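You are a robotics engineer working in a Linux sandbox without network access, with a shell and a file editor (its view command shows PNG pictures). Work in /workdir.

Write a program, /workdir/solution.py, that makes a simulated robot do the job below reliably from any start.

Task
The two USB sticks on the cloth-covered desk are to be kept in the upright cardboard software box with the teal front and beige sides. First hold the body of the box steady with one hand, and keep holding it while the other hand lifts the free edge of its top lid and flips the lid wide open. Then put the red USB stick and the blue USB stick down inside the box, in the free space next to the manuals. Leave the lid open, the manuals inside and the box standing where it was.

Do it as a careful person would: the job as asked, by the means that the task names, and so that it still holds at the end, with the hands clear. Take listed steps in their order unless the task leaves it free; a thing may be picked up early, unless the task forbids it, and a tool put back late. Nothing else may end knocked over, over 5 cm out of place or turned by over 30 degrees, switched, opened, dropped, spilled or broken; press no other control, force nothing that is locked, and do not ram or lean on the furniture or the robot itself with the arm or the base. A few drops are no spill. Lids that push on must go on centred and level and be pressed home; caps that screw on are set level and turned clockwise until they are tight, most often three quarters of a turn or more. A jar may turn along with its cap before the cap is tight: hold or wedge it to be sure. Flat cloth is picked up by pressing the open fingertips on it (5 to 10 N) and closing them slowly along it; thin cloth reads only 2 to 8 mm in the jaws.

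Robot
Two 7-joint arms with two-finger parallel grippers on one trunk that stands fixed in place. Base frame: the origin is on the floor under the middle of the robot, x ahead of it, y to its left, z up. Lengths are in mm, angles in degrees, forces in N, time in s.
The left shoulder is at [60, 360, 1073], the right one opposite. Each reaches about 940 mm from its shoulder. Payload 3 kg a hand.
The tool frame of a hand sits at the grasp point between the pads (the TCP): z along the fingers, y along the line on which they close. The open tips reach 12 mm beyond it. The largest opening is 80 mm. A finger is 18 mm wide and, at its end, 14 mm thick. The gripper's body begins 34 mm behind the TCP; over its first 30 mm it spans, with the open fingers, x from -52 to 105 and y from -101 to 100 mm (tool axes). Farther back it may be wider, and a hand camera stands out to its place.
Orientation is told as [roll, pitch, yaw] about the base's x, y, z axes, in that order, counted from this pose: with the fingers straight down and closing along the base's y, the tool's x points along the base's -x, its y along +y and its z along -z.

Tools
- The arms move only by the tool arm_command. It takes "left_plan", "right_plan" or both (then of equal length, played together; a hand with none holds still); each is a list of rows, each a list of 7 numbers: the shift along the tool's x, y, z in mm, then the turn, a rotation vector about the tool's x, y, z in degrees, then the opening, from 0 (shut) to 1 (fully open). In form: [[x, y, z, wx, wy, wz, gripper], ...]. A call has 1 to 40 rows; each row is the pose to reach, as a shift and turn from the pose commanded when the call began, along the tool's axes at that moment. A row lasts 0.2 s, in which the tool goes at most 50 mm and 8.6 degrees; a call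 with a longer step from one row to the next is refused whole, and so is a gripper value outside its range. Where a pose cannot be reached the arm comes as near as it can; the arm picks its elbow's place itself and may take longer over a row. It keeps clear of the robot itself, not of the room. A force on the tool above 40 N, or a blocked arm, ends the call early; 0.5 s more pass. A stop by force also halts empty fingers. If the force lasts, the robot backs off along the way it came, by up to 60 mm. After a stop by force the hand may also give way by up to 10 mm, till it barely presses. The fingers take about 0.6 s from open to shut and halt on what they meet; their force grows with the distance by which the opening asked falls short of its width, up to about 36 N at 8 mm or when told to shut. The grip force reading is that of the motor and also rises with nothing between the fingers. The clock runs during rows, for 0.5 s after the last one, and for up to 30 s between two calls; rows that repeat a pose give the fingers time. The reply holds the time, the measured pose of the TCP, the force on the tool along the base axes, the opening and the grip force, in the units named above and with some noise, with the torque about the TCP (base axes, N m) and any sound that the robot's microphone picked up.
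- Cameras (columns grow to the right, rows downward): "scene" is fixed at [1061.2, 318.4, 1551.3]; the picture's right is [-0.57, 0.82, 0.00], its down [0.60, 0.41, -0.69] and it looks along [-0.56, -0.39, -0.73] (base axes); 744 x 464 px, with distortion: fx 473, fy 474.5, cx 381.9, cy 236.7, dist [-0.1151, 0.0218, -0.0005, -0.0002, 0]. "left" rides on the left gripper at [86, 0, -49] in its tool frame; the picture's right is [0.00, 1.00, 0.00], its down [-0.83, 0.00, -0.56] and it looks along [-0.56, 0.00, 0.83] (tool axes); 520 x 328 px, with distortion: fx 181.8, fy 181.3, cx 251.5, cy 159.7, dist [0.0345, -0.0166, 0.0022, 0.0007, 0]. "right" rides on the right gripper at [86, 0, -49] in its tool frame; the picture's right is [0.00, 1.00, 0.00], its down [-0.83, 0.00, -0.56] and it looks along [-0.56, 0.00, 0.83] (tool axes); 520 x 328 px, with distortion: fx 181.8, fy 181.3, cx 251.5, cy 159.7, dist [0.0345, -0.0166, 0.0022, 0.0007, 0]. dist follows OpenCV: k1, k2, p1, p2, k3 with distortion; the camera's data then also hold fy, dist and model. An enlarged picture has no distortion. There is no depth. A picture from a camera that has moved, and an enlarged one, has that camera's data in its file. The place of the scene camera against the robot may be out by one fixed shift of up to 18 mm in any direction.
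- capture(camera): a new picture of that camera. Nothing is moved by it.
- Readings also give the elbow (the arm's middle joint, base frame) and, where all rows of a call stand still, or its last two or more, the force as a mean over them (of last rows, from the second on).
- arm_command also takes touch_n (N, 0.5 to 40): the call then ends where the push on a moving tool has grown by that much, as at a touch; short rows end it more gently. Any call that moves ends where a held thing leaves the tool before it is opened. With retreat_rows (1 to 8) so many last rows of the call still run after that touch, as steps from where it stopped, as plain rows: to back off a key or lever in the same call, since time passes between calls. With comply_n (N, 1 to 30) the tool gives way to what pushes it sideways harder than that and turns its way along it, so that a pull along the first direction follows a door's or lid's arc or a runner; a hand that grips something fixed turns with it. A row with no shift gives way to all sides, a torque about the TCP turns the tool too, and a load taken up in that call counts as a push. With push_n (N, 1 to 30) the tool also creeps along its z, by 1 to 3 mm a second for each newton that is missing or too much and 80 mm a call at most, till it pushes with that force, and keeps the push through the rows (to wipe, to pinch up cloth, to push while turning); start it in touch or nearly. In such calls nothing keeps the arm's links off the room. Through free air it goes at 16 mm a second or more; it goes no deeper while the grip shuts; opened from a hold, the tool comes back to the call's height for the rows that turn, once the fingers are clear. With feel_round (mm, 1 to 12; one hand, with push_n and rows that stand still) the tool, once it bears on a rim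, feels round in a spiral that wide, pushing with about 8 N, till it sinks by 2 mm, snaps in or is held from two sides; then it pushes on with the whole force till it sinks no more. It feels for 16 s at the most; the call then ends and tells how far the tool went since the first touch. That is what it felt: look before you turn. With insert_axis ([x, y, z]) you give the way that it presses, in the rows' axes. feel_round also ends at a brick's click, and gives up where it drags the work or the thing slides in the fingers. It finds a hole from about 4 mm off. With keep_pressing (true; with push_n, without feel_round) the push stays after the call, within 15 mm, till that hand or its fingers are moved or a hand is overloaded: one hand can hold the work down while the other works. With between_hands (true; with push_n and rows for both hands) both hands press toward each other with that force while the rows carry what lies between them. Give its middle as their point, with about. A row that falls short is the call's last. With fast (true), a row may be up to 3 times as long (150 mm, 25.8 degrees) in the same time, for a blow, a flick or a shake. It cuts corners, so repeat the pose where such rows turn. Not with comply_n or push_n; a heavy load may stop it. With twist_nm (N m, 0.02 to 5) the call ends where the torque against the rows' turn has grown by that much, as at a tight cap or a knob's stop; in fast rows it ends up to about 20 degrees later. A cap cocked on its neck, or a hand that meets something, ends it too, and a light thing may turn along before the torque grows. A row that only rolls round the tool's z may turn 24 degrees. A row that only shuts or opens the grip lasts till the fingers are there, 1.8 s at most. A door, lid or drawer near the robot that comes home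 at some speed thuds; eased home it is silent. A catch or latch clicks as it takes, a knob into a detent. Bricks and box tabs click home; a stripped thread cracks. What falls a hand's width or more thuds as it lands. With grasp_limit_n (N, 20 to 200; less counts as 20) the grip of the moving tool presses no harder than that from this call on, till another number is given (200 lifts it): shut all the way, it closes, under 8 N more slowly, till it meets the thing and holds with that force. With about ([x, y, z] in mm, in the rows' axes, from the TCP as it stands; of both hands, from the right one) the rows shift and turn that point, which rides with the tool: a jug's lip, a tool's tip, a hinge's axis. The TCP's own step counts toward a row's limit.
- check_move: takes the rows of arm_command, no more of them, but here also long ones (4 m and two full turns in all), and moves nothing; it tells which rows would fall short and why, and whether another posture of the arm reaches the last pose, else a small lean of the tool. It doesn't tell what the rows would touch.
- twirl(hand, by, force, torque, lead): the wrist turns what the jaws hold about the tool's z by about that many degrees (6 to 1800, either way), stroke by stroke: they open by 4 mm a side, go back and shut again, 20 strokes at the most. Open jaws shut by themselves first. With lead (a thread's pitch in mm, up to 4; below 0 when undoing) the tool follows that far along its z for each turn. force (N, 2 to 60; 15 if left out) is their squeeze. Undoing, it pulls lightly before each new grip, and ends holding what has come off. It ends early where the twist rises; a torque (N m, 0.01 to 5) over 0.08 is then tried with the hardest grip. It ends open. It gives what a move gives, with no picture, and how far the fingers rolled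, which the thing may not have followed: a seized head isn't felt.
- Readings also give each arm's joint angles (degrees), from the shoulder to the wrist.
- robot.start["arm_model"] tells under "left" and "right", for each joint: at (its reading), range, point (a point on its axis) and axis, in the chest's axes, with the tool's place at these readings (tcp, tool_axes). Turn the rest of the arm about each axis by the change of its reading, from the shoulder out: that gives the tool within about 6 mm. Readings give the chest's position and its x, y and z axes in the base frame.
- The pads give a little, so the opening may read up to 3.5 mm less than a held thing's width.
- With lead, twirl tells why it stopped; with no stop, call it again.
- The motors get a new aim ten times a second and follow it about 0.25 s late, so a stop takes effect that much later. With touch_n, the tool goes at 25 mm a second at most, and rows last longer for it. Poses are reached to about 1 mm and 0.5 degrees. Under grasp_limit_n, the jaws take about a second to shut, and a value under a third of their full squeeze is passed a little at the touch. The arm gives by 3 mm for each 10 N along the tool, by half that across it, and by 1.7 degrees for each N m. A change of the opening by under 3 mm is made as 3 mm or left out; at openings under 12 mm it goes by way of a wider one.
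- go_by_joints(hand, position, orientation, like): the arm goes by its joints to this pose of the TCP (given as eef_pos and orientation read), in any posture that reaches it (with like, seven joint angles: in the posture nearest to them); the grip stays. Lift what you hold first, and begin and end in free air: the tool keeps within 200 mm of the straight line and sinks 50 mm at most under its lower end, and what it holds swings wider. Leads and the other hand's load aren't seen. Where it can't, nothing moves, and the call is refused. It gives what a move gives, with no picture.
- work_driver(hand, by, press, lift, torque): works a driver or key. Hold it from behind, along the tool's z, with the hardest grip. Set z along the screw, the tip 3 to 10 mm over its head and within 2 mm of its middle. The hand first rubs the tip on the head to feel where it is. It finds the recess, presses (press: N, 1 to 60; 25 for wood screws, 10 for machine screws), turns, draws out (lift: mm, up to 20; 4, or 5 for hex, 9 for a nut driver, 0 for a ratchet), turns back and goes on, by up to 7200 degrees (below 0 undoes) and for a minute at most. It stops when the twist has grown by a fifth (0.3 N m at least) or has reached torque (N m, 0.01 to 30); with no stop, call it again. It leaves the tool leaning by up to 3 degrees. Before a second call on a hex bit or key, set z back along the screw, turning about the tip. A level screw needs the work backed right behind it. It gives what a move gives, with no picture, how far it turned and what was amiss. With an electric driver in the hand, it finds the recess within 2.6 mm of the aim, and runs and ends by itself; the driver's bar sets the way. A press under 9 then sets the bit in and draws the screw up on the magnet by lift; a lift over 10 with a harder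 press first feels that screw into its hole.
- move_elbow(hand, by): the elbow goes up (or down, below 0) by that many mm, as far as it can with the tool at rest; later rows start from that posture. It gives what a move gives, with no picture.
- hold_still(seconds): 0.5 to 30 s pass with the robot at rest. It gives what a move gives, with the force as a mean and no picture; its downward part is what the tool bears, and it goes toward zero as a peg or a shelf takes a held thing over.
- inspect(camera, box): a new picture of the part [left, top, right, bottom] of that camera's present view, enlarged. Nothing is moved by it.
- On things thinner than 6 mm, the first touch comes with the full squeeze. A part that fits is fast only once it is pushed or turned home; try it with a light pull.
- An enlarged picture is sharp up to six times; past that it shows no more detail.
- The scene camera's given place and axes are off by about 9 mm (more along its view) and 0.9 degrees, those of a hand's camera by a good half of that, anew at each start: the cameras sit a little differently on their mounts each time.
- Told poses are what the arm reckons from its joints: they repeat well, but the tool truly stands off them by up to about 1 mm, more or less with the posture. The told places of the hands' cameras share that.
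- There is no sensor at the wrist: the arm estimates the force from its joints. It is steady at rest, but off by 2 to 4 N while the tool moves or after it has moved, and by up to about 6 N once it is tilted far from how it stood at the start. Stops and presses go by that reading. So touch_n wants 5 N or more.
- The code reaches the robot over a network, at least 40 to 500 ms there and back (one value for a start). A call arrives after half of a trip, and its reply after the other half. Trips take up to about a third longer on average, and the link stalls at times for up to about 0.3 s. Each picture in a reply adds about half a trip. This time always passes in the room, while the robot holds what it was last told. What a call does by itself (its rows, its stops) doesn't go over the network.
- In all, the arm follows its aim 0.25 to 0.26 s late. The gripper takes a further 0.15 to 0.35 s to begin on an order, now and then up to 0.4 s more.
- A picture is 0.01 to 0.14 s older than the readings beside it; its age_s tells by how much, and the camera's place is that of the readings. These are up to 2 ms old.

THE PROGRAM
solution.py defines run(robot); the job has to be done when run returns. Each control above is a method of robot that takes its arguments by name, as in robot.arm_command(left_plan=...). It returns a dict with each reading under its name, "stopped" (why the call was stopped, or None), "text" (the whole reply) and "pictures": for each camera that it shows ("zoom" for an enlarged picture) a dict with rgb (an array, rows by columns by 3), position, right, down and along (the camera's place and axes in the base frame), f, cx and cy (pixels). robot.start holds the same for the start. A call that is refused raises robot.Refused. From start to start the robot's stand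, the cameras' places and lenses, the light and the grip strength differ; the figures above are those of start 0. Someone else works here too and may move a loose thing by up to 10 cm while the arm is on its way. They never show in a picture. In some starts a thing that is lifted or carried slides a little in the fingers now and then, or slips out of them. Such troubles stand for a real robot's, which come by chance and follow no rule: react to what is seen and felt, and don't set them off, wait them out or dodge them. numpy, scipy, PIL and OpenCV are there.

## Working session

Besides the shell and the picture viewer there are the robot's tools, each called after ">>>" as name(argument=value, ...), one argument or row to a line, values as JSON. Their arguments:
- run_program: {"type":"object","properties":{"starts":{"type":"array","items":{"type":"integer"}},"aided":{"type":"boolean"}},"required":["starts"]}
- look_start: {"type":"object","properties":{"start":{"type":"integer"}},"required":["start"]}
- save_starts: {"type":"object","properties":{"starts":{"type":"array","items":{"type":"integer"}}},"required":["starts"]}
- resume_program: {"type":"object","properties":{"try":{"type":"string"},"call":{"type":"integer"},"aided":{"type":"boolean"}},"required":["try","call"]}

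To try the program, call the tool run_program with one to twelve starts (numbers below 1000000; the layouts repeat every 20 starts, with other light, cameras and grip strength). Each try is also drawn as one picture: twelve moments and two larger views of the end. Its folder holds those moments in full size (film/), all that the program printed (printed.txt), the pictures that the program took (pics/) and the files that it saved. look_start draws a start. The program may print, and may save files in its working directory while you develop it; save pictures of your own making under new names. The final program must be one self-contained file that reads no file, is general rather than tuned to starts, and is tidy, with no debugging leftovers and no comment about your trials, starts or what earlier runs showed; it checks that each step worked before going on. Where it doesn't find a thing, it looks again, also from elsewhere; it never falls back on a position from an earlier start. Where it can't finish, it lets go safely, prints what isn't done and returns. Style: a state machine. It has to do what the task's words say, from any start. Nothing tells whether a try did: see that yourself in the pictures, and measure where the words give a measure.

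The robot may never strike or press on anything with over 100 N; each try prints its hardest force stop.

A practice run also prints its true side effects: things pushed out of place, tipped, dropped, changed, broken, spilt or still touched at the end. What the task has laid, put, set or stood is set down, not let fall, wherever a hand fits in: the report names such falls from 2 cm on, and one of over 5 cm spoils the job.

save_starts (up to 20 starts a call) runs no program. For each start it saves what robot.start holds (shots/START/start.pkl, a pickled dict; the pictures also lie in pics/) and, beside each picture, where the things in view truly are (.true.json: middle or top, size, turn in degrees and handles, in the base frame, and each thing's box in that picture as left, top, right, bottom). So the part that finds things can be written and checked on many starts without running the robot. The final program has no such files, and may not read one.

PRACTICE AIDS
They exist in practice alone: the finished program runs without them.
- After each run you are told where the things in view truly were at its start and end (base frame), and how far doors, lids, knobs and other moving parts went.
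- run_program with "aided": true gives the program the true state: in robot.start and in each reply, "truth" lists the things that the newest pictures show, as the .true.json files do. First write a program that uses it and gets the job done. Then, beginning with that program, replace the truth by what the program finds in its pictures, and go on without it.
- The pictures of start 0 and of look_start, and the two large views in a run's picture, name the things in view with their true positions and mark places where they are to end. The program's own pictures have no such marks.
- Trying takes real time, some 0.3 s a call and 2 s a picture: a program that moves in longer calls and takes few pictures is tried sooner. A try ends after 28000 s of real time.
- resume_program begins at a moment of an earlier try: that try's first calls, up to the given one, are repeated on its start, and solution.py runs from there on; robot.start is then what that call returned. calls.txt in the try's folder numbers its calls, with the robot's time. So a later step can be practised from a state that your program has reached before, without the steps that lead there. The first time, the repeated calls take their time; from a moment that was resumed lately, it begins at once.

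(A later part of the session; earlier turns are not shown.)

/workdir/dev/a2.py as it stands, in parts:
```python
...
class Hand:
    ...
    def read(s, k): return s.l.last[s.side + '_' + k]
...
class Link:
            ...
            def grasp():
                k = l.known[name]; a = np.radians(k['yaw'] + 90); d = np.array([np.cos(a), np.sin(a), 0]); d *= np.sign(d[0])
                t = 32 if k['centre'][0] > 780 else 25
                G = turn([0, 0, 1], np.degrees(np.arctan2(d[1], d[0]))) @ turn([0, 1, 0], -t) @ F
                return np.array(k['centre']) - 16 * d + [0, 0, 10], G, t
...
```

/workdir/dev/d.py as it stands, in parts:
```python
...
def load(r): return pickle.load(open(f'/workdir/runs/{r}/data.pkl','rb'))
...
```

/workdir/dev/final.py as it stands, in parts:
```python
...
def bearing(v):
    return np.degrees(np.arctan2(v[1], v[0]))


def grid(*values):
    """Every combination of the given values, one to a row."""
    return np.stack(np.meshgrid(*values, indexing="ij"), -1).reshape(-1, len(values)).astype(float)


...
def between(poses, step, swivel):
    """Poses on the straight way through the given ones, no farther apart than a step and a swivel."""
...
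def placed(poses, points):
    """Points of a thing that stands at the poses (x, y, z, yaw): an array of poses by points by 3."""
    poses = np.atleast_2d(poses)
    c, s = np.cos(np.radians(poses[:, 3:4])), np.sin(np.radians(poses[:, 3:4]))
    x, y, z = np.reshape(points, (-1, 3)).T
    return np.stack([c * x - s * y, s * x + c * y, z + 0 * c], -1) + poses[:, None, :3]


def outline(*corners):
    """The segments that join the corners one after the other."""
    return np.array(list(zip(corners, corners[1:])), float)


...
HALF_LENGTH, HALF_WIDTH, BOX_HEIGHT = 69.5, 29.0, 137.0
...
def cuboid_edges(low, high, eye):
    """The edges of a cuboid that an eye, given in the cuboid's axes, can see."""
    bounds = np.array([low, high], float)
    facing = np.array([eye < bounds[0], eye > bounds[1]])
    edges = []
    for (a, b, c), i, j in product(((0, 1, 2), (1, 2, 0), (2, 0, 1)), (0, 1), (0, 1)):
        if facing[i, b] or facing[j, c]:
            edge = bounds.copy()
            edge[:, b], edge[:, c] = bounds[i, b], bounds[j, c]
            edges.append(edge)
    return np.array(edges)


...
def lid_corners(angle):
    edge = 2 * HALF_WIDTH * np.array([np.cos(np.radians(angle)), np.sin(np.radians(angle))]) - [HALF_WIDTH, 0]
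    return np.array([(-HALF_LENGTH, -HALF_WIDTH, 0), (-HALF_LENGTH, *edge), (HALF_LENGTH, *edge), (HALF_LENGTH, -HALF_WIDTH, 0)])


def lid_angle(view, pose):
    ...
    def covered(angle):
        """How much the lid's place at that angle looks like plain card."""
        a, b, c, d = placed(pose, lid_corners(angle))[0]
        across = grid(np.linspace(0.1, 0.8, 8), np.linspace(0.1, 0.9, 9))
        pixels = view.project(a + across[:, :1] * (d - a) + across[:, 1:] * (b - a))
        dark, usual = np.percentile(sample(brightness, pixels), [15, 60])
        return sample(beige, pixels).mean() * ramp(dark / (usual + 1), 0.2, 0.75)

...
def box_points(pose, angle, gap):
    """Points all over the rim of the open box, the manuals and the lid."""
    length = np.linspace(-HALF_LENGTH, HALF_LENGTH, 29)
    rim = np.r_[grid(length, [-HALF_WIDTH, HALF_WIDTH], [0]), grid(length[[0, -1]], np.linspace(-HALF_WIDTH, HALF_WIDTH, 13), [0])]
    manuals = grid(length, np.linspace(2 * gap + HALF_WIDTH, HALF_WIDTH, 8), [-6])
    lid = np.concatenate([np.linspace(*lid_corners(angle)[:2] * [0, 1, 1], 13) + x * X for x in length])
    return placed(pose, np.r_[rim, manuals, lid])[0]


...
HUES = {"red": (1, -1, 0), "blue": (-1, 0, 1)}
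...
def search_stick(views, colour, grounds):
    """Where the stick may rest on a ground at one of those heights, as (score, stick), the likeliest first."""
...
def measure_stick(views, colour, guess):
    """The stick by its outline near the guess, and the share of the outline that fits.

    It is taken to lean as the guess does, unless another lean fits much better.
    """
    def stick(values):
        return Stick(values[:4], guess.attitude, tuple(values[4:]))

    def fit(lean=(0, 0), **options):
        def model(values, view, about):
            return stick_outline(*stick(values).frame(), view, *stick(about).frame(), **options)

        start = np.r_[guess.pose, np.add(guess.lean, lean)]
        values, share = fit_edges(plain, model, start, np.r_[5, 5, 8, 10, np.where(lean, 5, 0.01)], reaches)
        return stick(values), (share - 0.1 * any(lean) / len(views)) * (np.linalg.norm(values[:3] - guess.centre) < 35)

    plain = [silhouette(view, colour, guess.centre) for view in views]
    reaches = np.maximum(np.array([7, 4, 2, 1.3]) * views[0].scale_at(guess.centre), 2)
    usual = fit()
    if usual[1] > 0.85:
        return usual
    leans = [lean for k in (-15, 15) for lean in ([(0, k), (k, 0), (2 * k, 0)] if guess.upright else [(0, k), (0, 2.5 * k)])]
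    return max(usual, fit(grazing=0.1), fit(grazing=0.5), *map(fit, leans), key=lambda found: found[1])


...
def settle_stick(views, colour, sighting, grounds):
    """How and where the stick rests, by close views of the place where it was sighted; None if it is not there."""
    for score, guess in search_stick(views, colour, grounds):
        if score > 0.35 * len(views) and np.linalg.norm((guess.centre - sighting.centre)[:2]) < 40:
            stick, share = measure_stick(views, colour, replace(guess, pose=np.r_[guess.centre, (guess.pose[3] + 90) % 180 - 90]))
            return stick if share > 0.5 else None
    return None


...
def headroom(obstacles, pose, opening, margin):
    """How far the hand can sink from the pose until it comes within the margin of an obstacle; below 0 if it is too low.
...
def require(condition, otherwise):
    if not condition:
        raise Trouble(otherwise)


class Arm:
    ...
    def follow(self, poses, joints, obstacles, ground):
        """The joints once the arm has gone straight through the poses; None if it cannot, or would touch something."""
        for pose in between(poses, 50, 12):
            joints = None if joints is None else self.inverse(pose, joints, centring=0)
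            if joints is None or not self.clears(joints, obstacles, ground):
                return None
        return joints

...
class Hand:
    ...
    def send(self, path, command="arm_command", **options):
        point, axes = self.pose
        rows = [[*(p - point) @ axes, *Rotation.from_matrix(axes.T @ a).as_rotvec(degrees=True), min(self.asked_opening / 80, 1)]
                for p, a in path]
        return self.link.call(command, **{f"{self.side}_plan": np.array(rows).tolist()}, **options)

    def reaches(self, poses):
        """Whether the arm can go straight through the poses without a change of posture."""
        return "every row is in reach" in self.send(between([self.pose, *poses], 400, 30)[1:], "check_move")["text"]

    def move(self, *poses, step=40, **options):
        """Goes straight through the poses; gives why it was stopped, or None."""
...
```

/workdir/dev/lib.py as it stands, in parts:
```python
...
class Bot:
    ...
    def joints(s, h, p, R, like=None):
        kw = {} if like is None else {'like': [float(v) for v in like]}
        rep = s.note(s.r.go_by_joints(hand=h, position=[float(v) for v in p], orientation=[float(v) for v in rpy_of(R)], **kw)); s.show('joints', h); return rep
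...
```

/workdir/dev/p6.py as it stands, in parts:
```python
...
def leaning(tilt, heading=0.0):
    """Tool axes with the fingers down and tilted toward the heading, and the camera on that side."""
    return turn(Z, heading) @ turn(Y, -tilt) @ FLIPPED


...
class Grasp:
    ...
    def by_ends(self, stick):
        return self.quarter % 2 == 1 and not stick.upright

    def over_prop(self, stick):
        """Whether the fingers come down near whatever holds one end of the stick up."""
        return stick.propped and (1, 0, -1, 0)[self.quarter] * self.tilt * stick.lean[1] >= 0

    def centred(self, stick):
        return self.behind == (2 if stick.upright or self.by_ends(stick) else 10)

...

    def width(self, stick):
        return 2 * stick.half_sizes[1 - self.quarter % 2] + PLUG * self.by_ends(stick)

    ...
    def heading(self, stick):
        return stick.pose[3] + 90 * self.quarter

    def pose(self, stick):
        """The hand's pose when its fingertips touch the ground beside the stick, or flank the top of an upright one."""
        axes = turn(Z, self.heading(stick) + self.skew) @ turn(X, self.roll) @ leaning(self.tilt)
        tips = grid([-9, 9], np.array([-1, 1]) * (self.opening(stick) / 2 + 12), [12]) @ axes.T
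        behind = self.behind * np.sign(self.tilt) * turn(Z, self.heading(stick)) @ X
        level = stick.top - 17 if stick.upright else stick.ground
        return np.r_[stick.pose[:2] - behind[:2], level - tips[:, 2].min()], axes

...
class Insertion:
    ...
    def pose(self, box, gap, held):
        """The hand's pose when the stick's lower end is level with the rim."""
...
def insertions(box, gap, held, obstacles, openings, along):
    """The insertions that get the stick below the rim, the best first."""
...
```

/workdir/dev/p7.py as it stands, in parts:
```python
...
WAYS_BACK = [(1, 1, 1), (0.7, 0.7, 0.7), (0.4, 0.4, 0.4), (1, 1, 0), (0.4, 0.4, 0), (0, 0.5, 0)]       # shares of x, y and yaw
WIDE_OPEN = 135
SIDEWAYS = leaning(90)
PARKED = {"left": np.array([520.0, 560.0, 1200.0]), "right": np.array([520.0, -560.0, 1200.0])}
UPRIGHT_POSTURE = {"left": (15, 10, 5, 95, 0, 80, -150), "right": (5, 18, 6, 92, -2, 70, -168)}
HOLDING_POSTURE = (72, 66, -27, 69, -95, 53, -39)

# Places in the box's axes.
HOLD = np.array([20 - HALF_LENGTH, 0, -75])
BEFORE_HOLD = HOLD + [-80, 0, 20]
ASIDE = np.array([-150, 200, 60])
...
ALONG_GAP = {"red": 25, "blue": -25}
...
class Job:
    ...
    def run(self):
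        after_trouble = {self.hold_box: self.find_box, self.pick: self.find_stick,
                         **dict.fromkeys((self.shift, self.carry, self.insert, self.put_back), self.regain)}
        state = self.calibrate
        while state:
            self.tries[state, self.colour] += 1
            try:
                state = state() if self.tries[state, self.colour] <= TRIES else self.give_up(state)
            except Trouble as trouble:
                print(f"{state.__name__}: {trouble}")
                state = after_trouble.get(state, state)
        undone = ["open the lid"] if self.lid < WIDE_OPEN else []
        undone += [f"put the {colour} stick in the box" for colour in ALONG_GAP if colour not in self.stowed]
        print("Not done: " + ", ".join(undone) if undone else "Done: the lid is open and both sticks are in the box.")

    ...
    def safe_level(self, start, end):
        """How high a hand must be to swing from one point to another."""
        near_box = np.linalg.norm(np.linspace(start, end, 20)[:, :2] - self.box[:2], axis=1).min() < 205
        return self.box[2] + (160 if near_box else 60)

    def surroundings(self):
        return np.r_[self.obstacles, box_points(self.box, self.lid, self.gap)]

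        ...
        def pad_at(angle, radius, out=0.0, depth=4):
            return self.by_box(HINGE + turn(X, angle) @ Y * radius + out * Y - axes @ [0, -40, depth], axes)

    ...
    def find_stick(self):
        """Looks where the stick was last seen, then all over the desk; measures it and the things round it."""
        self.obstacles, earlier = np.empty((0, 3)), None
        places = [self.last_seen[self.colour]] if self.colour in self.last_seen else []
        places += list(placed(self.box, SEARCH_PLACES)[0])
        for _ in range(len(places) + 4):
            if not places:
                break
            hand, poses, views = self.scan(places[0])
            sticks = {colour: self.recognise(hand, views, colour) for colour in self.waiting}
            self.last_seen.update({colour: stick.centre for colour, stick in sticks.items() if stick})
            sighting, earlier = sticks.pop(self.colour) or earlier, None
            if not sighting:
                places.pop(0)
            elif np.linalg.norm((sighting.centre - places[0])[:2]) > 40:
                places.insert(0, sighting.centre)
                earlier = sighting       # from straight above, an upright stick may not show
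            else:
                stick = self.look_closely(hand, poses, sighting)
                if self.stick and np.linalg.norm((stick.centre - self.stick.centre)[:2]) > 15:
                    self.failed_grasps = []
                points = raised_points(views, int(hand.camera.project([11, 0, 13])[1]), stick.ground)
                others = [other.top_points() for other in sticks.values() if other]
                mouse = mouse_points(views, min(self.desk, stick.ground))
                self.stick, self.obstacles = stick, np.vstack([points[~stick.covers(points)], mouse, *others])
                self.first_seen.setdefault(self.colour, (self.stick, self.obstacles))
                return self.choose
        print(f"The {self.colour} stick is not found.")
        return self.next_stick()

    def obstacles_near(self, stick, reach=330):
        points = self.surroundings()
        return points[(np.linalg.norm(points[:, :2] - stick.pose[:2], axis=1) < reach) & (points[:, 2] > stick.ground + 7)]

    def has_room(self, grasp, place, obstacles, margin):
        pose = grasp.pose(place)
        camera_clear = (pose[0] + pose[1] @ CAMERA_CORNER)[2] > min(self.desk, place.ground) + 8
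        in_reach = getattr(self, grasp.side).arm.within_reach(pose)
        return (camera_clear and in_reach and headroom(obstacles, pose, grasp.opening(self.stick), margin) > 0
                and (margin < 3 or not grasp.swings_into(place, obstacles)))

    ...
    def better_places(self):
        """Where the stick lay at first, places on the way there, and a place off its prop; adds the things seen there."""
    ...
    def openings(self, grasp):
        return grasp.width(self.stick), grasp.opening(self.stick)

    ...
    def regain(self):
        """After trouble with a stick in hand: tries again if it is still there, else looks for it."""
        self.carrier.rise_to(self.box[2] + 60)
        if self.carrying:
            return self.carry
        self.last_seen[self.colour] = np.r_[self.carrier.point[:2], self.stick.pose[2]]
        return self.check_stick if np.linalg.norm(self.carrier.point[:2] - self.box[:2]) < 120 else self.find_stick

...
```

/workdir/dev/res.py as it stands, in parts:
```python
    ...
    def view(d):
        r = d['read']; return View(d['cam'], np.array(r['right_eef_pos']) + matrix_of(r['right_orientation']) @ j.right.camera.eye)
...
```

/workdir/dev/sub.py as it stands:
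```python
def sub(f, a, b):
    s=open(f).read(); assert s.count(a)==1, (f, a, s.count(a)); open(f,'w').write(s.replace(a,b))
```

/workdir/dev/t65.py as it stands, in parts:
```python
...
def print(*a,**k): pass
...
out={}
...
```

```bash
cd /workdir/dev && python - <<'E'
import ast,re,collections
src=open('final.py').read(); tree=ast.parse(src)
names=set()
for n in ast.walk(tree):
    if isinstance(n,(ast.FunctionDef,ast.ClassDef)): names.add(n.name)
    elif isinstance(n,ast.Name) and isinstance(n.ctx,ast.Store): names.add(n.id)
    elif isinstance(n,ast.Attribute) and isinstance(n.ctx,ast.Store): names.add(n.attr)
    elif isinstance(n,ast.alias): names.add((n.asname or n.name).split('.')[0])
loads=collections.Counter(n.id if isinstance(n,ast.Name) else n.attr for n in ast.walk(tree) if isinstance(n,(ast.Name,ast.Attribute)) and isinstance(n.ctx,ast.Load))
print('never read:',sorted(n for n in names if not loads[n]))
for f in ast.walk(tree):
    if isinstance(f,ast.FunctionDef):
        st={n.id for n in ast.walk(f) if isinstance(n,ast.Name) and isinstance(n.ctx,ast.Store)}|{a.arg for a in f.args.args}
        ld={n.id for n in ast.walk(f) if isinstance(n,ast.Name) and isinstance(n.ctx,ast.Load)}
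        if st-ld-{'_','self'}: print(f.name,st-ld-{'_','self'})
L=src.split('\n'); print(collections.Counter(min(len(l)//10*10,150) for l in L if len(l)>=120))
for i,l in enumerate(L):
    if len(l)>130: print(i+1,len(l),l.strip()[:150])
E
```

```text
never read: ['_', '__init__']
cuboid_edges {'a'}
lid_angle {'c'}
raised_points {'cost'}
covered {'c'}
Counter({120: 31, 130: 8, 150: 1})
430 131 rim = np.r_[grid(length, [-HALF_WIDTH, HALF_WIDTH], [0]), grid(length[[0, -1]], np.linspace(-HALF_WIDTH, HALF_WIDTH, 13), [0])]
611 135 levels = ground + np.r_[20 - ground, -500, -300, -200, -140, -100, -70, -40, -20, -10, np.arange(-4, 64, 4), np.arange(64, 140, 8)]
700 138 SEEDS = [(15, 50, 10, 80, forearm, 40, wrist) for forearm in (-50, 55) for wrist in (-130, -40, 50)] + [(78, 79, -78, 98, 12, 68, 95)]
974 134 cost = (abs(abs(grasp.tilt) - 29) / 8 + max(-grasp.tilt, 0) ** 2 / 200 + abs(grasp.skew) / 10 + 6 * (abs(grasp.skew) > 20)
1255 133 require(self.right.move(pad_at(max(angle, 0), 2 * HALF_WIDTH, out=-10), step=1, touch_n=5), "the lid's edge is not felt")
1312 131 new = all(np.linalg.norm((guess.centre - other.centre)[:2]) > 20 or guess.upright != other.upright for other in tested)
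1596 150 on_top = [stick for score, stick in search_stick([view], self.colour, self.box[2] + np.arange(-9, 4, 4)) if score > 0.4 and not stick.upright]
```

```bash
cd /workdir/dev && awk 'length>120 {print FILENAME":"FNR": "$0}' p?.py
```

```text
p2.py:82:     corners = np.array([(-1, -1, 0), (1, -1, 0), (1, 1, 0), (-1, 1, 0), (-1, -1, 0)]) * [HALF_LENGTH - 1.2, HALF_WIDTH - 1.2, 0]
p2.py:119:     return np.array([(-HALF_LENGTH, -HALF_WIDTH, 0), (-HALF_LENGTH, *edge), (HALF_LENGTH, *edge), (HALF_LENGTH, -HALF_WIDTH, 0)])
p2.py:167:     rim = np.r_[grid(length, [-HALF_WIDTH, HALF_WIDTH], [0]), grid(length[[0, -1]], np.linspace(-HALF_WIDTH, HALF_WIDTH, 13), [0])]
p3.py:60:     pure, bright = (cv2.morphologyEx(image @ np.float32(HUES[colour]), cv2.MORPH_CLOSE, brush) for image in (view.log, view.soft))
p3.py:126:     leans = [lean for k in (-15, 15) for lean in ([(0, k), (k, 0), (2 * k, 0)] if guess.upright else [(0, k), (0, 2.5 * k)])]
p3.py:141:             stick, share = measure_stick(views, colour, replace(guess, pose=np.r_[guess.centre, (guess.pose[3] + 90) % 180 - 90]))
p4.py:31:     levels = ground + np.r_[20 - ground, -500, -300, -200, -140, -100, -70, -40, -20, -10, np.arange(-4, 64, 4), np.arange(64, 140, 8)]
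p4.py:55:     confirmed = [cloud[KDTree(np.vstack(clouds[:i] + clouds[i + 1:])).query(cloud)[0] < 5] for i, cloud in enumerate(clouds)]
p4.py:67:         ovals.append([p for p in patches if np.allclose(4 * np.linalg.eigvalsh(np.cov(p.T)) ** 0.5, (65, 118), atol=20)])
p4.py:83:     finger = np.array([[(-9.5, 0, -5), (9.5, 14, 12)], [(-10.5, 0, -13), (10.5, 20, -5)], [(-10.5, 0, -34), (10.5, 26, -13)]])
p4.py:92:     """How far the hand can sink from the pose until it comes within the margin of an obstacle; below 0 if it is too low.
p5.py:15:     SEEDS = [(15, 50, 10, 80, forearm, 40, wrist) for forearm in (-50, 55) for wrist in (-130, -40, 50)] + [(78, 79, -78, 98, 12, 68, 95)]
p5.py:69:             (pivots[3], 75), (wrist - 300 * forearm, 62), (wrist - 200 * forearm, 62), (wrist - 100 * forearm + 85 * aside, 40),
p5.py:73:         return np.all(np.minimum(np.linalg.norm(gaps, axis=-1).min(1, initial=1000), centres[:, 2] - ground - 50) > radii + 8)
p5.py:149:         rows = [[*(p - point) @ axes, *Rotation.from_matrix(axes.T @ a).as_rotvec(degrees=True), min(self.asked_opening / 80, 1)]
p6.py:91:     """All grasps as (cost, grasp, margin to keep from other things), the best first and those like failed ones later."""
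p6.py:96:             cost = (abs(abs(grasp.tilt) - 29) / 8 + max(-grasp.tilt, 0) ** 2 / 200 + abs(grasp.skew) / 10 + 6 * (abs(grasp.skew) > 20)
p6.py:97:                     + abs(grasp.roll) + 5 * (not grasp.centred(stick)) + 2 * (grasp.behind > 20) + 4 * grasp.by_ends(stick)
p6.py:98:                     + 30 * grasp.over_prop(stick) + 5 * (grasp.side != nearer_side) - np.cos(np.radians(grasp.heading(stick))))
p7.py:6: WAYS_BACK = [(1, 1, 1), (0.7, 0.7, 0.7), (0.4, 0.4, 0.4), (1, 1, 0), (0.4, 0.4, 0), (0, 0.5, 0)]       # shares of x, y and yaw
p7.py:123:         return hand.arm.follow([hand.pose, *poses], hand.joints, self.surroundings(), ground) is not None and hand.reaches(poses)
p7.py:126:         """Goes to above the route's first pose: straight if the arm's posture allows, else drawn in and by the joints."""
p7.py:238:             require(self.right.move(pad_at(max(angle, 0), 2 * HALF_WIDTH, out=-10), step=1, touch_n=5), "the lid's edge is not felt")
p7.py:273:             poses = [(middle + shift, leaning(tilt, bearing(outward))) for shift in (50 * aside, -50 * outward, -50 * aside)]
p7.py:295:             new = all(np.linalg.norm((guess.centre - other.centre)[:2]) > 20 or guess.upright != other.upright for other in tested)
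p7.py:304:         """Measures a sighted stick from the poses of a scan; from farther aside if it is upright, or was not made out."""
p7.py:347:         return points[(np.linalg.norm(points[:, :2] - stick.pose[:2], axis=1) < reach) & (points[:, 2] > stick.ground + 7)]
p7.py:357:         """The grasps up to that cost that can hold the stick at each of the places, with their routes; the best first."""
p7.py:378:         level = 40 + max(pose[0][2] - min(headroom(obstacles, pose, opening, 10), 0) for pose in between([start, end], 20, 8))
p7.py:388:         """Where the stick lay at first, places on the way there, and a place off its prop; adds the things seen there."""
p7.py:437:         require(short < (9 if planned.attitude == "on edge" else 5), "the fingertips did not come down beside the stick")
p7.py:491:         for insertion in insertions(self.box, self.gap, held, obstacles, self.openings(grasp), ALONG_GAP[self.colour])[:6]:
p7.py:499:         """Takes the held stick to where a route begins; low over the desk if the arm allows, so that it cannot fall far."""
p7.py:562:         places = [place for place in self.better_places() if self.has_room(self.grasp, place, self.obstacles_near(place), 6)]
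p7.py:579:         on_top = [stick for score, stick in search_stick([view], self.colour, self.box[2] + np.arange(-9, 4, 4)) if score > 0.4 and not stick.upright]
```

```bash
cd /workdir/dev && cp final.py final_035.py && python - <<'E'
from sub import sub
sub('p2.py','''    corners = np.array([(-1, -1, 0), (1, -1, 0), (1, 1, 0), (-1, 1, 0), (-1, -1, 0)]) * [HALF_LENGTH - 1.2, HALF_WIDTH - 1.2, 0]
    return placed(pose, outline(*corners)).reshape(-1, 2, 3)
''','''    x, y = HALF_LENGTH - 1.2, HALF_WIDTH - 1.2
    return placed(pose, outline((-x, -y, 0), (x, -y, 0), (x, y, 0), (-x, y, 0), (-x, -y, 0))).reshape(-1, 2, 3)
''')
sub('p2.py','''    edge = 2 * HALF_WIDTH * np.array([np.cos(np.radians(angle)), np.sin(np.radians(angle))]) - [HALF_WIDTH, 0]
    return np.array([(-HALF_LENGTH, -HALF_WIDTH, 0), (-HALF_LENGTH, *edge), (HALF_LENGTH, *edge), (HALF_LENGTH, -HALF_WIDTH, 0)])
''','''    hinge = (-HALF_WIDTH, 0)
    edge = hinge + 2 * HALF_WIDTH * np.array([np.cos(np.radians(angle)), np.sin(np.radians(angle))])
    return np.array([(-HALF_LENGTH, *hinge), (-HALF_LENGTH, *edge), (HALF_LENGTH, *edge), (HALF_LENGTH, *hinge)])
''')
sub('p2.py','''    length = np.linspace(-HALF_LENGTH, HALF_LENGTH, 29)
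    rim = np.r_[grid(length, [-HALF_WIDTH, HALF_WIDTH], [0]), grid(length[[0, -1]], np.linspace(-HALF_WIDTH, HALF_WIDTH, 13), [0])]
''','''    length, width = np.linspace(-HALF_LENGTH, HALF_LENGTH, 29), np.linspace(-HALF_WIDTH, HALF_WIDTH, 13)
    rim = np.r_[grid(length, width[[0, -1]], [0]), grid(length[[0, -1]], width, [0])]
''')
sub('p2.py','''for (a, b, c), i, j in product(((0, 1, 2), (1, 2, 0), (2, 0, 1)), (0, 1), (0, 1)):''','''for (b, c), i, j in product(((1, 2), (2, 0), (0, 1)), (0, 1), (0, 1)):''')
sub('p2.py','''a, b, c, d = placed(pose, lid_corners(angle))[0]''','''a, b, _, d = placed(pose, lid_corners(angle))[0]''')
sub('p3.py','''    pure, bright = (cv2.morphologyEx(image @ np.float32(HUES[colour]), cv2.MORPH_CLOSE, brush) for image in (view.log, view.soft))
''','''    hue = np.float32(HUES[colour])
    pure, bright = (cv2.morphologyEx(image @ hue, cv2.MORPH_CLOSE, brush) for image in (view.log, view.soft))
''')
sub('p3.py','''    leans = [lean for k in (-15, 15) for lean in ([(0, k), (k, 0), (2 * k, 0)] if guess.upright else [(0, k), (0, 2.5 * k)])]
''','''    leans = np.array([(0, 15), (15, 0), (30, 0)] if guess.upright else [(0, 15), (0, 37.5)])
''')
sub('p3.py','''*map(fit, leans), key''','''*map(fit, [*-leans, *leans]), key''')
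sub('p3.py','''            stick, share = measure_stick(views, colour, replace(guess, pose=np.r_[guess.centre, (guess.pose[3] + 90) % 180 - 90]))
''','''            pose = np.r_[guess.centre, (guess.pose[3] + 90) % 180 - 90]
            stick, share = measure_stick(views, colour, replace(guess, pose=pose))
''')
sub('p4.py','''    levels = ground + np.r_[20 - ground, -500, -300, -200, -140, -100, -70, -40, -20, -10, np.arange(-4, 64, 4), np.arange(64, 140, 8)]
''','''    below = [20 - ground, -500, -300, -200, -140, -100, -70, -40, -20, -10]
    levels = ground + np.r_[below, np.arange(-4, 64, 4), np.arange(64, 140, 8)]
''')
sub('p4.py','''    confirmed = [cloud[KDTree(np.vstack(clouds[:i] + clouds[i + 1:])).query(cloud)[0] < 5] for i, cloud in enumerate(clouds)]
''','''    confirmed = [cloud[KDTree(np.vstack(clouds[:i] + clouds[i + 1:])).query(cloud)[0] < 5]
                 for i, cloud in enumerate(clouds)]
''')
sub('p4.py','''        ovals.append([p for p in patches if np.allclose(4 * np.linalg.eigvalsh(np.cov(p.T)) ** 0.5, (65, 118), atol=20)])
''','''        sizes = [4 * np.sqrt(np.linalg.eigvalsh(np.cov(patch.T))) for patch in patches]
        ovals.append([patch for patch, size in zip(patches, sizes) if np.allclose(size, (65, 118), atol=20)])
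''')
sub('p4.py','''    finger = np.array([[(-9.5, 0, -5), (9.5, 14, 12)], [(-10.5, 0, -13), (10.5, 20, -5)], [(-10.5, 0, -34), (10.5, 26, -13)]])
''','''    finger = np.array([[(-9.5, 0, -5), (9.5, 14, 12)], [(-10.5, 0, -13), (10.5, 20, -5)],
                       [(-10.5, 0, -34), (10.5, 26, -13)]])
''')
sub('p4.py','''    """How far the hand can sink from the pose until it comes within the margin of an obstacle; below 0 if it is too low.

    Only the fingers may come closer than 3 mm.
''','''    """How far the hand can sink from the pose until it comes within the margin of an obstacle.

    It is below 0 if the pose is too low. Only the fingers may come closer than 3 mm.
''')
sub('p5.py','''    SEEDS = [(15, 50, 10, 80, forearm, 40, wrist) for forearm in (-50, 55) for wrist in (-130, -40, 50)] + [(78, 79, -78, 98, 12, 68, 95)]
''','''    SEEDS = [*((15, 50, 10, 80, forearm, 40, wrist) for forearm in (-50, 55) for wrist in (-130, -40, 50)),
             (78, 79, -78, 98, 12, 68, 95)]
''')
sub('p5.py','''            (pivots[3], 75), (wrist - 300 * forearm, 62), (wrist - 200 * forearm, 62), (wrist - 100 * forearm + 85 * aside, 40),
            (wrist + 75 * aside, 56), (wrist, 56), (point - 252 * axes[:, 2], 50), (point - 207 * axes[:, 2], 52)))
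''','''            (pivots[3], 75), (wrist - 300 * forearm, 62), (wrist - 200 * forearm, 62),
            (wrist - 100 * forearm + 85 * aside, 40), (wrist + 75 * aside, 56), (wrist, 56),
            (point - 252 * axes[:, 2], 50), (point - 207 * axes[:, 2], 52)))
''')
sub('p5.py','''        return np.all(np.minimum(np.linalg.norm(gaps, axis=-1).min(1, initial=1000), centres[:, 2] - ground - 50) > radii + 8)
''','''        nearest = np.linalg.norm(gaps, axis=-1).min(1, initial=1000)
        return np.all(np.minimum(nearest, centres[:, 2] - ground - 50) > radii + 8)
''')
sub('p5.py','''        point, axes = self.pose
        rows = [[*(p - point) @ axes, *Rotation.from_matrix(axes.T @ a).as_rotvec(degrees=True), min(self.asked_opening / 80, 1)]
                for p, a in path]
''','''        (point, axes), grip = self.pose, min(self.asked_opening / 80, 1)
        rows = [[*(p - point) @ axes, *Rotation.from_matrix(axes.T @ a).as_rotvec(degrees=True), grip] for p, a in path]
''')
sub('p6.py','''    """All grasps as (cost, grasp, margin to keep from other things), the best first and those like failed ones later."""
''','''    """All grasps as (cost, grasp, margin to keep from other things), the best first.

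    After failures, grasps like the failed ones and small margins cost more.
    """
''')
sub('p6.py','''            cost = (abs(abs(grasp.tilt) - 29) / 8 + max(-grasp.tilt, 0) ** 2 / 200 + abs(grasp.skew) / 10 + 6 * (abs(grasp.skew) > 20)
                    + abs(grasp.roll) + 5 * (not grasp.centred(stick)) + 2 * (grasp.behind > 20) + 4 * grasp.by_ends(stick)
                    + 30 * grasp.over_prop(stick) + 5 * (grasp.side != nearer_side) - np.cos(np.radians(grasp.heading(stick))))
''','''            cost = grasp.cost(stick) + 5 * (grasp.side != nearer_side)
''')
sub('p6.py','''    def width(self, stick):''','''    def cost(self, stick):
        """How far it is from the surest grasp: across the body, tilted away from the robot, square and centred."""
        tilted = abs(abs(self.tilt) - 29) / 8 + max(-self.tilt, 0) ** 2 / 200 - np.cos(np.radians(self.heading(stick)))
        askew = abs(self.skew) / 10 + 6 * (abs(self.skew) > 20) + abs(self.roll)
        off_centre = 5 * (not self.centred(stick)) + 2 * (self.behind > 20)
        return tilted + askew + off_centre + 4 * self.by_ends(stick) + 30 * self.over_prop(stick)

    def width(self, stick):''')
sub('p7.py','''WAYS_BACK = [(1, 1, 1), (0.7, 0.7, 0.7), (0.4, 0.4, 0.4), (1, 1, 0), (0.4, 0.4, 0), (0, 0.5, 0)]       # shares of x, y and yaw
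WIDE_OPEN = 135
''','''WIDE_OPEN = 135
''')
sub('p7.py','''HOLDING_POSTURE = (72, 66, -27, 69, -95, 53, -39)
''','''HOLDING_POSTURE = (72, 66, -27, 69, -95, 53, -39)

# How far a stick may be shifted back to where it was first seen, as shares of the way in x, y and yaw.
WAYS_BACK = [(1, 1, 1), (0.7, 0.7, 0.7), (0.4, 0.4, 0.4), (1, 1, 0), (0.4, 0.4, 0), (0, 0.5, 0)]
''')
sub('p7.py','''        return hand.arm.follow([hand.pose, *poses], hand.joints, self.surroundings(), ground) is not None and hand.reaches(poses)
''','''        joints = hand.arm.follow([hand.pose, *poses], hand.joints, self.surroundings(), ground)
        return joints is not None and hand.reaches(poses)
''')
sub('p7.py','''"""Goes to above the route's first pose: straight if the arm's posture allows, else drawn in and by the joints."""''','''"""Goes to above the route's first pose: straight if the arm's posture allows, else by the joints."""''')
sub('p7.py','''            require(self.right.move(pad_at(max(angle, 0), 2 * HALF_WIDTH, out=-10), step=1, touch_n=5), "the lid's edge is not felt")
''','''            touched = self.right.move(pad_at(max(angle, 0), 2 * HALF_WIDTH, out=-10), step=1, touch_n=5)
            require(touched, "the lid's edge is not felt")
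''')
sub('p7.py','''            poses = [(middle + shift, leaning(tilt, bearing(outward))) for shift in (50 * aside, -50 * outward, -50 * aside)]
''','''            poses = [(middle + 50 * way, leaning(tilt, bearing(outward))) for way in (aside, -outward, -aside)]
''')
sub('p7.py','''            new = all(np.linalg.norm((guess.centre - other.centre)[:2]) > 20 or guess.upright != other.upright for other in tested)
''','''            new = all(apart(guess.centre, other.centre) > 20 for other in tested if other.upright == guess.upright)
''')
sub('p0.py','''def grid(*values):''','''def apart(point, other):
    """The level distance."""
    return np.linalg.norm(point[..., :2] - other[:2], axis=-1)


def grid(*values):''')
sub('p7.py','''"""Measures a sighted stick from the poses of a scan; from farther aside if it is upright, or was not made out."""''','''"""Measures a sighted stick from the poses of a scan; from farther aside if it is upright or hard to see."""''')
sub('p7.py','''(np.linalg.norm(points[:, :2] - stick.pose[:2], axis=1) < reach)''','''(apart(points, stick.centre) < reach)''')
sub('p7.py','''np.linalg.norm((sighting.centre - places[0])[:2]) > 40''','''apart(sighting.centre, places[0]) > 40''')
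sub('p7.py','''np.linalg.norm((stick.centre - self.stick.centre)[:2]) > 15''','''apart(stick.centre, self.stick.centre) > 15''')
sub('p7.py','''np.linalg.norm(np.linspace(start, end, 20)[:, :2] - self.box[:2], axis=1).min()''','''apart(np.linspace(start, end, 20), self.box).min()''')
sub('p7.py','''np.linalg.norm(self.carrier.point[:2] - self.box[:2]) < 120''','''apart(self.carrier.point, self.box) < 120''')
sub('p3.py','''np.linalg.norm((guess.centre - sighting.centre)[:2]) < 40''','''apart(guess.centre, sighting.centre) < 40''')
sub('p7.py','''"""The grasps up to that cost that can hold the stick at each of the places, with their routes; the best first."""''','''"""The grasps up to that cost that can hold the stick at all the places, with their routes; the best first."""''')
sub('p7.py','''        level = 40 + max(pose[0][2] - min(headroom(obstacles, pose, opening, 10), 0) for pose in between([start, end], 20, 8))
''','''        way = between([start, end], 20, 8)
        level = 40 + max(pose[0][2] - min(headroom(obstacles, pose, opening, 10), 0) for pose in way)
''')
sub('p7.py','''"""Where the stick lay at first, places on the way there, and a place off its prop; adds the things seen there."""''','''"""Where the stick lay at first, places on the way there and one off its prop; adds the things seen there."""''')
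sub('p7.py','''"the fingertips did not come down beside the stick")''','''"the fingers did not get beside the stick")''')
sub('p7.py','''        for insertion in insertions(self.box, self.gap, held, obstacles, self.openings(grasp), ALONG_GAP[self.colour])[:6]:
''','''        choices = insertions(self.box, self.gap, held, obstacles, self.openings(grasp), ALONG_GAP[self.colour])
        for insertion in choices[:6]:
''')
sub('p7.py','''"""Takes the held stick to where a route begins; low over the desk if the arm allows, so that it cannot fall far."""''','''"""Takes the held stick to where a route begins; low over the desk if the arm allows, lest it fall far."""''')
sub('p7.py','''        places = [place for place in self.better_places() if self.has_room(self.grasp, place, self.obstacles_near(place), 6)]
''','''        places = [place for place in self.better_places()
                  if self.has_room(self.grasp, place, self.obstacles_near(place), 6)]
''')
sub('p7.py','''        on_top = [stick for score, stick in search_stick([view], self.colour, self.box[2] + np.arange(-9, 4, 4)) if score > 0.4 and not stick.upright]
''','''        seen = search_stick([view], self.colour, self.box[2] + np.arange(-9, 4, 4))
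        on_top = any(score > 0.4 and not stick.upright for score, stick in seen)
''')
sub('p7.py','''            except Trouble as trouble:
''','''            except (Trouble, ValueError) as trouble:     # the latter from a fit that breaks down
''')
E
./mk.sh; awk 'length>120 {print FILENAME":"FNR": "$0}' p?.py; export OMP_NUM_THREADS=1; cp plans_new.pkl plans_old.pkl; python t65.py new && python - <<'E'
import pickle
a,b=(pickle.load(open(f'/workdir/dev/plans_{w}.pkl','rb')) for w in ('old','new'))
print(len(a), 'differ', [(k,a[k][2],b[k][2]) for k in a if a[k][2]!=b[k][2]])
E
./mk.sh wrap.py x6.py
```

```text
1646 final.py
190 differ []
1646 final.py
```

>>> run_program(
  starts=[163,164,165,166],
)

```text
start 163: the program ran to its end; ended at 681 s after 404 calls; force stops 0; side effects: none; picture: runs/036_start163/film.png
truly, at the start (base frame, mm): software box middle [700.0, -239.0, 868.0], turned 180.0 degrees; software box lid middle [700.0, -239.0, 937.0], turned to -0.0 degrees (shut 0.0, open 170.0); usb stick middle [865.0, 0.0, 755.0], turned -90.0 degrees; usb stick middle [625.0, 180.0, 755.0], turned -90.0 degrees; left mouse button middle [710.0, 74.0, 774.0], slid to -0.0 (shut 0.0, open 1.0); keypad enter key middle [695.0, 247.0, 759.0], slid to -0.0 (shut 0.0, open 2.0); keypad dot key middle [684.0, 265.0, 759.0], slid to -0.0 (shut 0.0, open 2.0); keypad plus key middle [723.0, 248.0, 762.0], slid to -0.0 (shut 0.0, open 2.0); keypad three key middle [703.0, 266.0, 760.0], slid to -0.0 (shut 0.0, open 2.0); keypad six key middle [722.0, 267.0, 762.0], slid to -0.0 (shut 0.0, open 2.0); keypad minus key middle [742.0, 249.0, 764.0], slid to -0.0 (shut 0.0, open 2.0); computer mouse middle [677.0, 55.0, 770.0], turned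 -84.0 degrees; keypad two key middle [702.0, 285.0, 760.0], slid to -0.0 (shut 0.0, open 2.0)
truly, at the end (base frame, mm): software box middle [700.0, -241.0, 868.0], turned -180.0 degrees; software box lid middle [700.0, -298.0, 945.0], turned to 164.7 degrees (shut 0.0, open 170.0); usb stick middle [725.0, -257.0, 831.0], turned 1.0 degrees; usb stick middle [674.0, -259.0, 831.0], turned 180.0 degrees; right mouse button middle [713.0, 44.0, 774.0], slid to -0.0 (shut 0.0, open 1.0); computer mouse middle [677.0, 55.0, 770.0], turned -84.0 degrees; left mouse button middle [710.0, 74.0, 774.0], slid to -0.0 (shut 0.0, open 1.0); manual middle [700.0, -224.0, 867.0], turned -180.0 degrees; mouse mat middle [663.0, 32.0, 751.0], turned -90.0 degrees; manual middle [700.0, -241.0, 867.0], turned -180.0 degrees; handbook cover middle [711.0, -220.0, 799.0], turned to -0.0 degrees (shut 0.0, open 175.0); handbook middle [710.0, -220.0, 787.0], turned -91.0 degrees; course book cover middle [710.0, -221.0, 775.0], turned to -0.0 degrees (shut 0.0, open 175.0); course book middle [710.0, -221.0, 762.0], turned -91.0 degrees; mouse cord middle [844.0, 109.0, 753.0]; keypad enter key middle [695.0, 247.0, 759.0], slid to -0.0 (shut 0.0, open 2.0)
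truly, parts that move: software box lid turns from 0 (shut) to 170 (open) degrees: -0 at the start, -0 to 164.7 on the way, 164.7 at the end; left mouse button slides from 0 (shut) to 1 (open) mm: -0 at the start, -0 to -0 on the way, -0 at the end; keypad enter key slides from 0 (shut) to 2 (open) mm: -0 at the start, -0 to -0 on the way, -0 at the end; keypad dot key slides from 0 (shut) to 2 (open) mm: -0 at the start, -0 to -0 on the way, -0 at the end; keypad plus key slides from 0 (shut) to 2 (open) mm: -0 at the start, -0 to -0 on the way, -0 at the end; keypad three key slides from 0 (shut) to 2 (open) mm: -0 at the start, -0 to -0 on the way, -0 at the end; keypad six key slides from 0 (shut) to 2 (open) mm: -0 at the start, -0 to -0 on the way, -0 at the end; keypad minus key slides from 0 (shut) to 2 (open) mm: -0 at the start, -0 to -0 on the way, -0 at the end
plan [856.   1. 755.  -0.] flat  left 0 28 -16 0 10 
pick: the red stick is no longer where it was
plan [859. -76. 754. -10.] flat  right 0 28 8 0 -10 [858. -45. 755.  -6.]
plan [857. -45. 756.   2.] flat  right 0 28 16 0 10 [856.   1. 755.  -0.]
plan [856.   6. 756.  17.] flat  left 0 40 0 0 10 
DROP carry.bring [ 34. 232. -83.]
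carry: dropped
plan [747. -63. 759.  61.] flat  left 2 28 12 0 10 
DROP carry.bring [  3. 212. -24.]
carry: dropped
plan [678. -69. 758. -53.] flat  left 0 28 -8 0 10 
plan [617. 181. 754.  -0.] flat  left 0 28 0 0 10 
DROP insert [-25. 126.  66.]
insert: dropped
plan [669. -88. 781.  -1.] upright [27.  0.] left 3 28 0 0 10 
DROP carry.bring [-25. 238. -82.]
carry: dropped
plan [671. -81. 755.  86.] flat  left 2 28 0 0 10 
Done: the lid is open and both sticks are in the box.
t 680.8

start 164: the program ran to its end; ended at 372 s after 240 calls; force stops 0; side effects: none; picture: runs/036_start164/film.png
truly, at the start (base frame, mm): software box middle [650.0, -289.0, 868.0], turned 180.0 degrees; software box lid middle [650.0, -289.0, 937.0], turned to -0.0 degrees (shut 0.0, open 170.0); usb stick middle [815.0, -50.0, 755.0], turned -90.0 degrees; usb stick middle [575.0, 130.0, 755.0], turned -90.0 degrees
truly, at the end (base frame, mm): software box middle [650.0, -290.0, 868.0], turned 180.0 degrees; software box lid middle [650.0, -347.0, 945.0], turned to 164.7 degrees (shut 0.0, open 170.0); usb stick middle [673.0, -306.0, 831.0], turned 0.0 degrees; usb stick middle [623.0, -306.0, 831.0], turned 180.0 degrees; right mouse button middle [663.0, -6.0, 774.0], slid to -0.0 (shut 0.0, open 1.0); computer mouse middle [627.0, 5.0, 770.0], turned -84.0 degrees; left mouse button middle [660.0, 24.0, 774.0], slid to -0.0 (shut 0.0, open 1.0); manual middle [650.0, -273.0, 867.0], turned 180.0 degrees; mouse mat middle [613.0, -18.0, 751.0], turned -90.0 degrees; manual middle [650.0, -290.0, 867.0], turned 180.0 degrees; handbook cover middle [661.0, -270.0, 799.0], turned to -0.0 degrees (shut 0.0, open 175.0); handbook middle [660.0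, -270.0, 787.0], turned -91.0 degrees; course book cover middle [660.0, -271.0, 775.0], turned to -0.0 degrees (shut 0.0, open 175.0); course book middle [660.0, -271.0, 762.0], turned -91.0 degrees; mouse cord middle [794.0, 59.0, 753.0]; keypad enter key middle [645.0, 197.0, 759.0], slid to -0.0 (shut 0.0, open 2.0)
truly, parts that move: software box lid turns from 0 (shut) to 170 (open) degrees: -0 at the start, -0 to 164.7 on the way, 164.7 at the end; handbook cover turns from 0 (shut) to 175 (open) degrees: -0 at the start, -0 to -0 on the way, -0 at the end; right mouse button slides from 0 (shut) to 1 (open) mm: -0 at the start, -0 to -0 on the way, -0 at the end; scroll wheel turns from 0 (shut) to 360 (open) degrees: -0 at the start, -0 to -0 on the way, -0 at the end; left mouse button slides from 0 (shut) to 1 (open) mm: -0 at the start, -0 to -0 on the way, -0 at the end; keypad enter key slides from 0 (shut) to 2 (open) mm: -0 at the start, -0 to -0 on the way, -0 at the end; keypad dot key slides from 0 (shut) to 2 (open) mm: -0 at the start, -0 to -0 on the way, -0 at the end; keypad plus key slides from 0 (shut) to 2 (open) mm: -0 at the start, -0 to -0 on the way, -0 at the end
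plan [807. -51. 754.  -1.] flat  left 0 28 8 0 10 
plan [567. 128. 753.  -1.] flat  left 0 28 0 0 10 
DROP carry.bring [-24. 240. -25.]
carry: dropped
plan [596. -81. 759.  68.] flat  left 0 4 0 0 10 
DROP carry.bring [-27. 221.  12.]
carry: dropped
plan [ 674. -137.  753.   19.] flat  left 3 20 -16 0 2 [567. 128. 753.  -1.]
plan [560. 130. 752.  -0.] flat  left 0 28 0 0 10 
Done: the lid is open and both sticks are in the box.
t 372.0

start 165: the program ran to its end; ended at 771 s after 466 calls; force stops 0; side effects: none; picture: runs/036_start165/film.png
truly, at the start (base frame, mm): software box middle [650.0, -239.0, 868.0], turned 180.0 degrees; software box lid middle [650.0, -239.0, 937.0], turned to -0.0 degrees (shut 0.0, open 170.0); usb stick middle [815.0, 0.0, 755.0], turned -90.0 degrees; usb stick middle [575.0, 180.0, 755.0], turned -90.0 degrees
truly, at the end (base frame, mm): software box middle [650.0, -239.0, 868.0], turned 179.0 degrees; software box lid middle [649.0, -296.0, 946.0], turned to 162.7 degrees (shut 0.0, open 170.0); usb stick middle [605.0, -257.0, 830.0], turned 179.0 degrees; usb stick middle [668.0, -255.0, 813.0], turned 42.0 degrees; right mouse button middle [663.0, 44.0, 774.0], slid to -0.0 (shut 0.0, open 1.0); computer mouse middle [627.0, 55.0, 770.0], turned -84.0 degrees; left mouse button middle [660.0, 74.0, 774.0], slid to -0.0 (shut 0.0, open 1.0); manual middle [650.0, -222.0, 867.0], turned 179.0 degrees; mouse mat middle [613.0, 32.0, 751.0], turned -90.0 degrees; manual middle [650.0, -239.0, 867.0], turned 179.0 degrees; handbook cover middle [661.0, -220.0, 799.0], turned to -0.0 degrees (shut 0.0, open 175.0); handbook middle [660.0, -220.0, 787.0], turned -91.0 degrees; course book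 cover middle [660.0, -221.0, 775.0], turned to -0.0 degrees (shut 0.0, open 175.0); course book middle [660.0, -221.0, 762.0], turned -91.0 degrees; mouse cord middle [794.0, 109.0, 753.0]; keypad enter key middle [645.0, 247.0, 759.0], slid to -0.0 (shut 0.0, open 2.0)
truly, parts that move: software box lid turns from 0 (shut) to 170 (open) degrees: -0 at the start, -0 to 162.7 on the way, 162.7 at the end; handbook cover turns from 0 (shut) to 175 (open) degrees: -0 at the start, -0 to -0 on the way, -0 at the end; course book cover turns from 0 (shut) to 175 (open) degrees: -0 at the start, -0 to -0 on the way, -0 at the end; right mouse button slides from 0 (shut) to 1 (open) mm: -0 at the start, -0 to -0 on the way, -0 at the end; scroll wheel turns from 0 (shut) to 360 (open) degrees: -0 at the start, -0 to -0 on the way, -0 at the end; left mouse button slides from 0 (shut) to 1 (open) mm: -0 at the start, -0 to -0 on the way, -0 at the end; keypad enter key slides from 0 (shut) to 2 (open) mm: -0 at the start, -0 to -0 on the way, -0 at the end; keypad dot key slides from 0 (shut) to 2 (open) mm: -0 at the start, -0 to -0 on the way, -0 at the end
plan [809.  -1. 755.   0.] flat  left 0 28 8 0 10 
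pick: the red stick is no longer where it was
plan [830. -73. 755. -11.] flat  right 0 20 12 0 10 [809.  -1. 755.   0.]
plan [808.   0. 754.  12.] flat  left 0 28 0 0 10 
DROP insert [ 26. 100.  67.]
insert: dropped
The red stick is not in the gap.
plan [674. -96. 783.  -1.] upright  left 3 28 0 0 10 
pick: the fingers did not close on the stick
plan [674. -96. 783.  -1.] upright  left 3 20 0 0 8 
DROP carry.bring.travel [ 25. 148. 147.]
carry: dropped
plan [631. -99. 761.  -1.] on edge  left 3 35 0 0 10 [809.  -1. 759.   0.]
plan [806.  -1. 757.  -1.] on edge  left 0 28 8 0 10 
plan [569. 179. 755.   0.] flat  left 0 28 0 0 10 
DROP carry.bring [-24. 229. -26.]
carry: dropped
plan [666. -16. 759. -11.] flat  left 1 28 0 0 2 [569. 179. 755.   0.]
plan [574. 178. 754.  -0.] flat  left 0 28 0 0 10 
DROP carry.bring [-84. 415. -26.]
carry: dropped
plan [574. 178. 754.   1.] flat  left 0 28 0 0 10 
Done: the lid is open and both sticks are in the box.
t 771.3

start 166: the program ran to its end; ended at 652 s after 376 calls; force stops 0; side effects: none; picture: runs/036_start166/film.png
truly, at the start (base frame, mm): software box middle [700.0, -239.0, 868.0], turned 180.0 degrees; software box lid middle [700.0, -239.0, 937.0], turned to -0.0 degrees (shut 0.0, open 170.0); usb stick middle [865.0, 0.0, 755.0], turned -90.0 degrees; usb stick middle [625.0, 180.0, 755.0], turned -90.0 degrees; left mouse button middle [710.0, 74.0, 774.0], slid to -0.0 (shut 0.0, open 1.0); computer mouse middle [677.0, 55.0, 770.0], turned -84.0 degrees; keypad enter key middle [695.0, 247.0, 759.0], slid to -0.0 (shut 0.0, open 2.0); keypad dot key middle [684.0, 265.0, 759.0], slid to -0.0 (shut 0.0, open 2.0); right mouse button middle [713.0, 44.0, 774.0], slid to -0.0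 (shut 0.0, open 1.0); keypad plus key middle [723.0, 248.0, 762.0], slid to -0.0 (shut 0.0, open 2.0); keypad three key middle [703.0, 266.0, 760.0], slid to -0.0 (shut 0.0, open 2.0); keypad six key middle [722.0, 267.0, 762.0], slid to -0.0 (shut 0.0, open 2.0); keypad minus key middle [742.0, 249.0, 764.0], slid to -0.0 (shut 0.0, open 2.0); keypad two key middle [702.0, 285.0, 760.0], slid to -0.0 (shut 0.0, open 2.0); keypad zero key middle [683.0, 293.0, 759.0], slid to -0.0 (shut 0.0, open 2.0)
truly, at the end (base frame, mm): software box middle [700.0, -241.0, 868.0], turned -179.0 degrees; software box lid middle [701.0, -298.0, 945.0], turned to 163.8 degrees (shut 0.0, open 170.0); usb stick middle [725.0, -257.0, 831.0], turned 1.0 degrees; usb stick middle [674.0, -259.0, 831.0], turned 1.0 degrees; right mouse button middle [713.0, 44.0, 774.0], slid to -0.0 (shut 0.0, open 1.0); computer mouse middle [677.0, 54.0, 770.0], turned -83.0 degrees; left mouse button middle [710.0, 73.0, 774.0], slid to -0.0 (shut 0.0, open 1.0); manual middle [700.0, -224.0, 867.0], turned -179.0 degrees; mouse mat middle [663.0, 32.0, 751.0], turned -90.0 degrees; manual middle [700.0, -241.0, 867.0], turned -179.0 degrees; handbook cover middle [711.0, -220.0, 799.0], turned to -0.0 degrees (shut 0.0, open 175.0); handbook middle [710.0, -220.0, 787.0], turned -91.0 degrees; course book cover middle [710.0, -221.0, 775.0], turned to -0.0 degrees (shut 0.0, open 175.0); course book middle [710.0, -221.0, 762.0], turned -91.0 degrees; mouse cord middle [844.0, 109.0, 753.0]; keypad enter key middle [695.0, 247.0, 759.0], slid to -0.0 (shut 0.0, open 2.0)
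truly, parts that move: software box lid turns from 0 (shut) to 170 (open) degrees: -0 at the start, -0 to 163.8 on the way, 163.8 at the end; left mouse button slides from 0 (shut) to 1 (open) mm: -0 at the start, -0 to -0 on the way, -0 at the end; keypad enter key slides from 0 (shut) to 2 (open) mm: -0 at the start, -0 to -0 on the way, -0 at the end; keypad dot key slides from 0 (shut) to 2 (open) mm: -0 at the start, -0 to -0 on the way, -0 at the end; right mouse button slides from 0 (shut) to 1 (open) mm: -0 at the start, -0 to -0 on the way, -0 at the end; keypad plus key slides from 0 (shut) to 2 (open) mm: -0 at the start, -0 to -0 on the way, -0 at the end; keypad three key slides from 0 (shut) to 2 (open) mm: -0 at the start, -0 to -0 on the way, -0 at the end; keypad six key slides from 0 (shut) to 2 (open) mm: -0 at the start, -0 to -0 on the way, -0 at the end
plan [861.  -0. 757.  -0.] flat  left 0 28 -12 0 10 
DROP carry.bring [115. 238. -19.]
carry: dropped
plan [837.  -7. 755.  -7.] flat  left 0 28 -12 0 10 
DROP carry.bring [ 32. 228. -37.]
carry: dropped
plan [818. -61. 758. -27.] flat  left 0 28 -8 -10 10 [861.  -0. 757.  -0.]
plan [863.  -5. 755.  -8.] flat  left 0 35 0 0 10 
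plan [621. 180. 754.  -0.] flat  left 0 28 0 0 10 
pick: the blue stick is no longer where it was
plan [605. 277. 754.   3.] flat  left 0 28 0 0 10 
DROP carry.bring [-73. 392. -19.]
carry: dropped
plan [622. 174. 753.  15.] flat  left 0 28 0 0 10 
DROP carry.bring [-66. 345. -25.]
carry: dropped
plan [651. 103. 758.  30.] flat  left 3 28 -8 0 2 [621. 180. 754.  -0.]
plan [617. 182. 755.  -0.] flat  left 0 28 0 0 10 
carry: stopped in row 3 (left hand): the held thing left the tool; the commanded pose is now the measured one
plan [615. 183. 757.  -0.] flat  left 0 28 0 0 10 
Done: the lid is open and both sticks are in the box.
t 651.9
```

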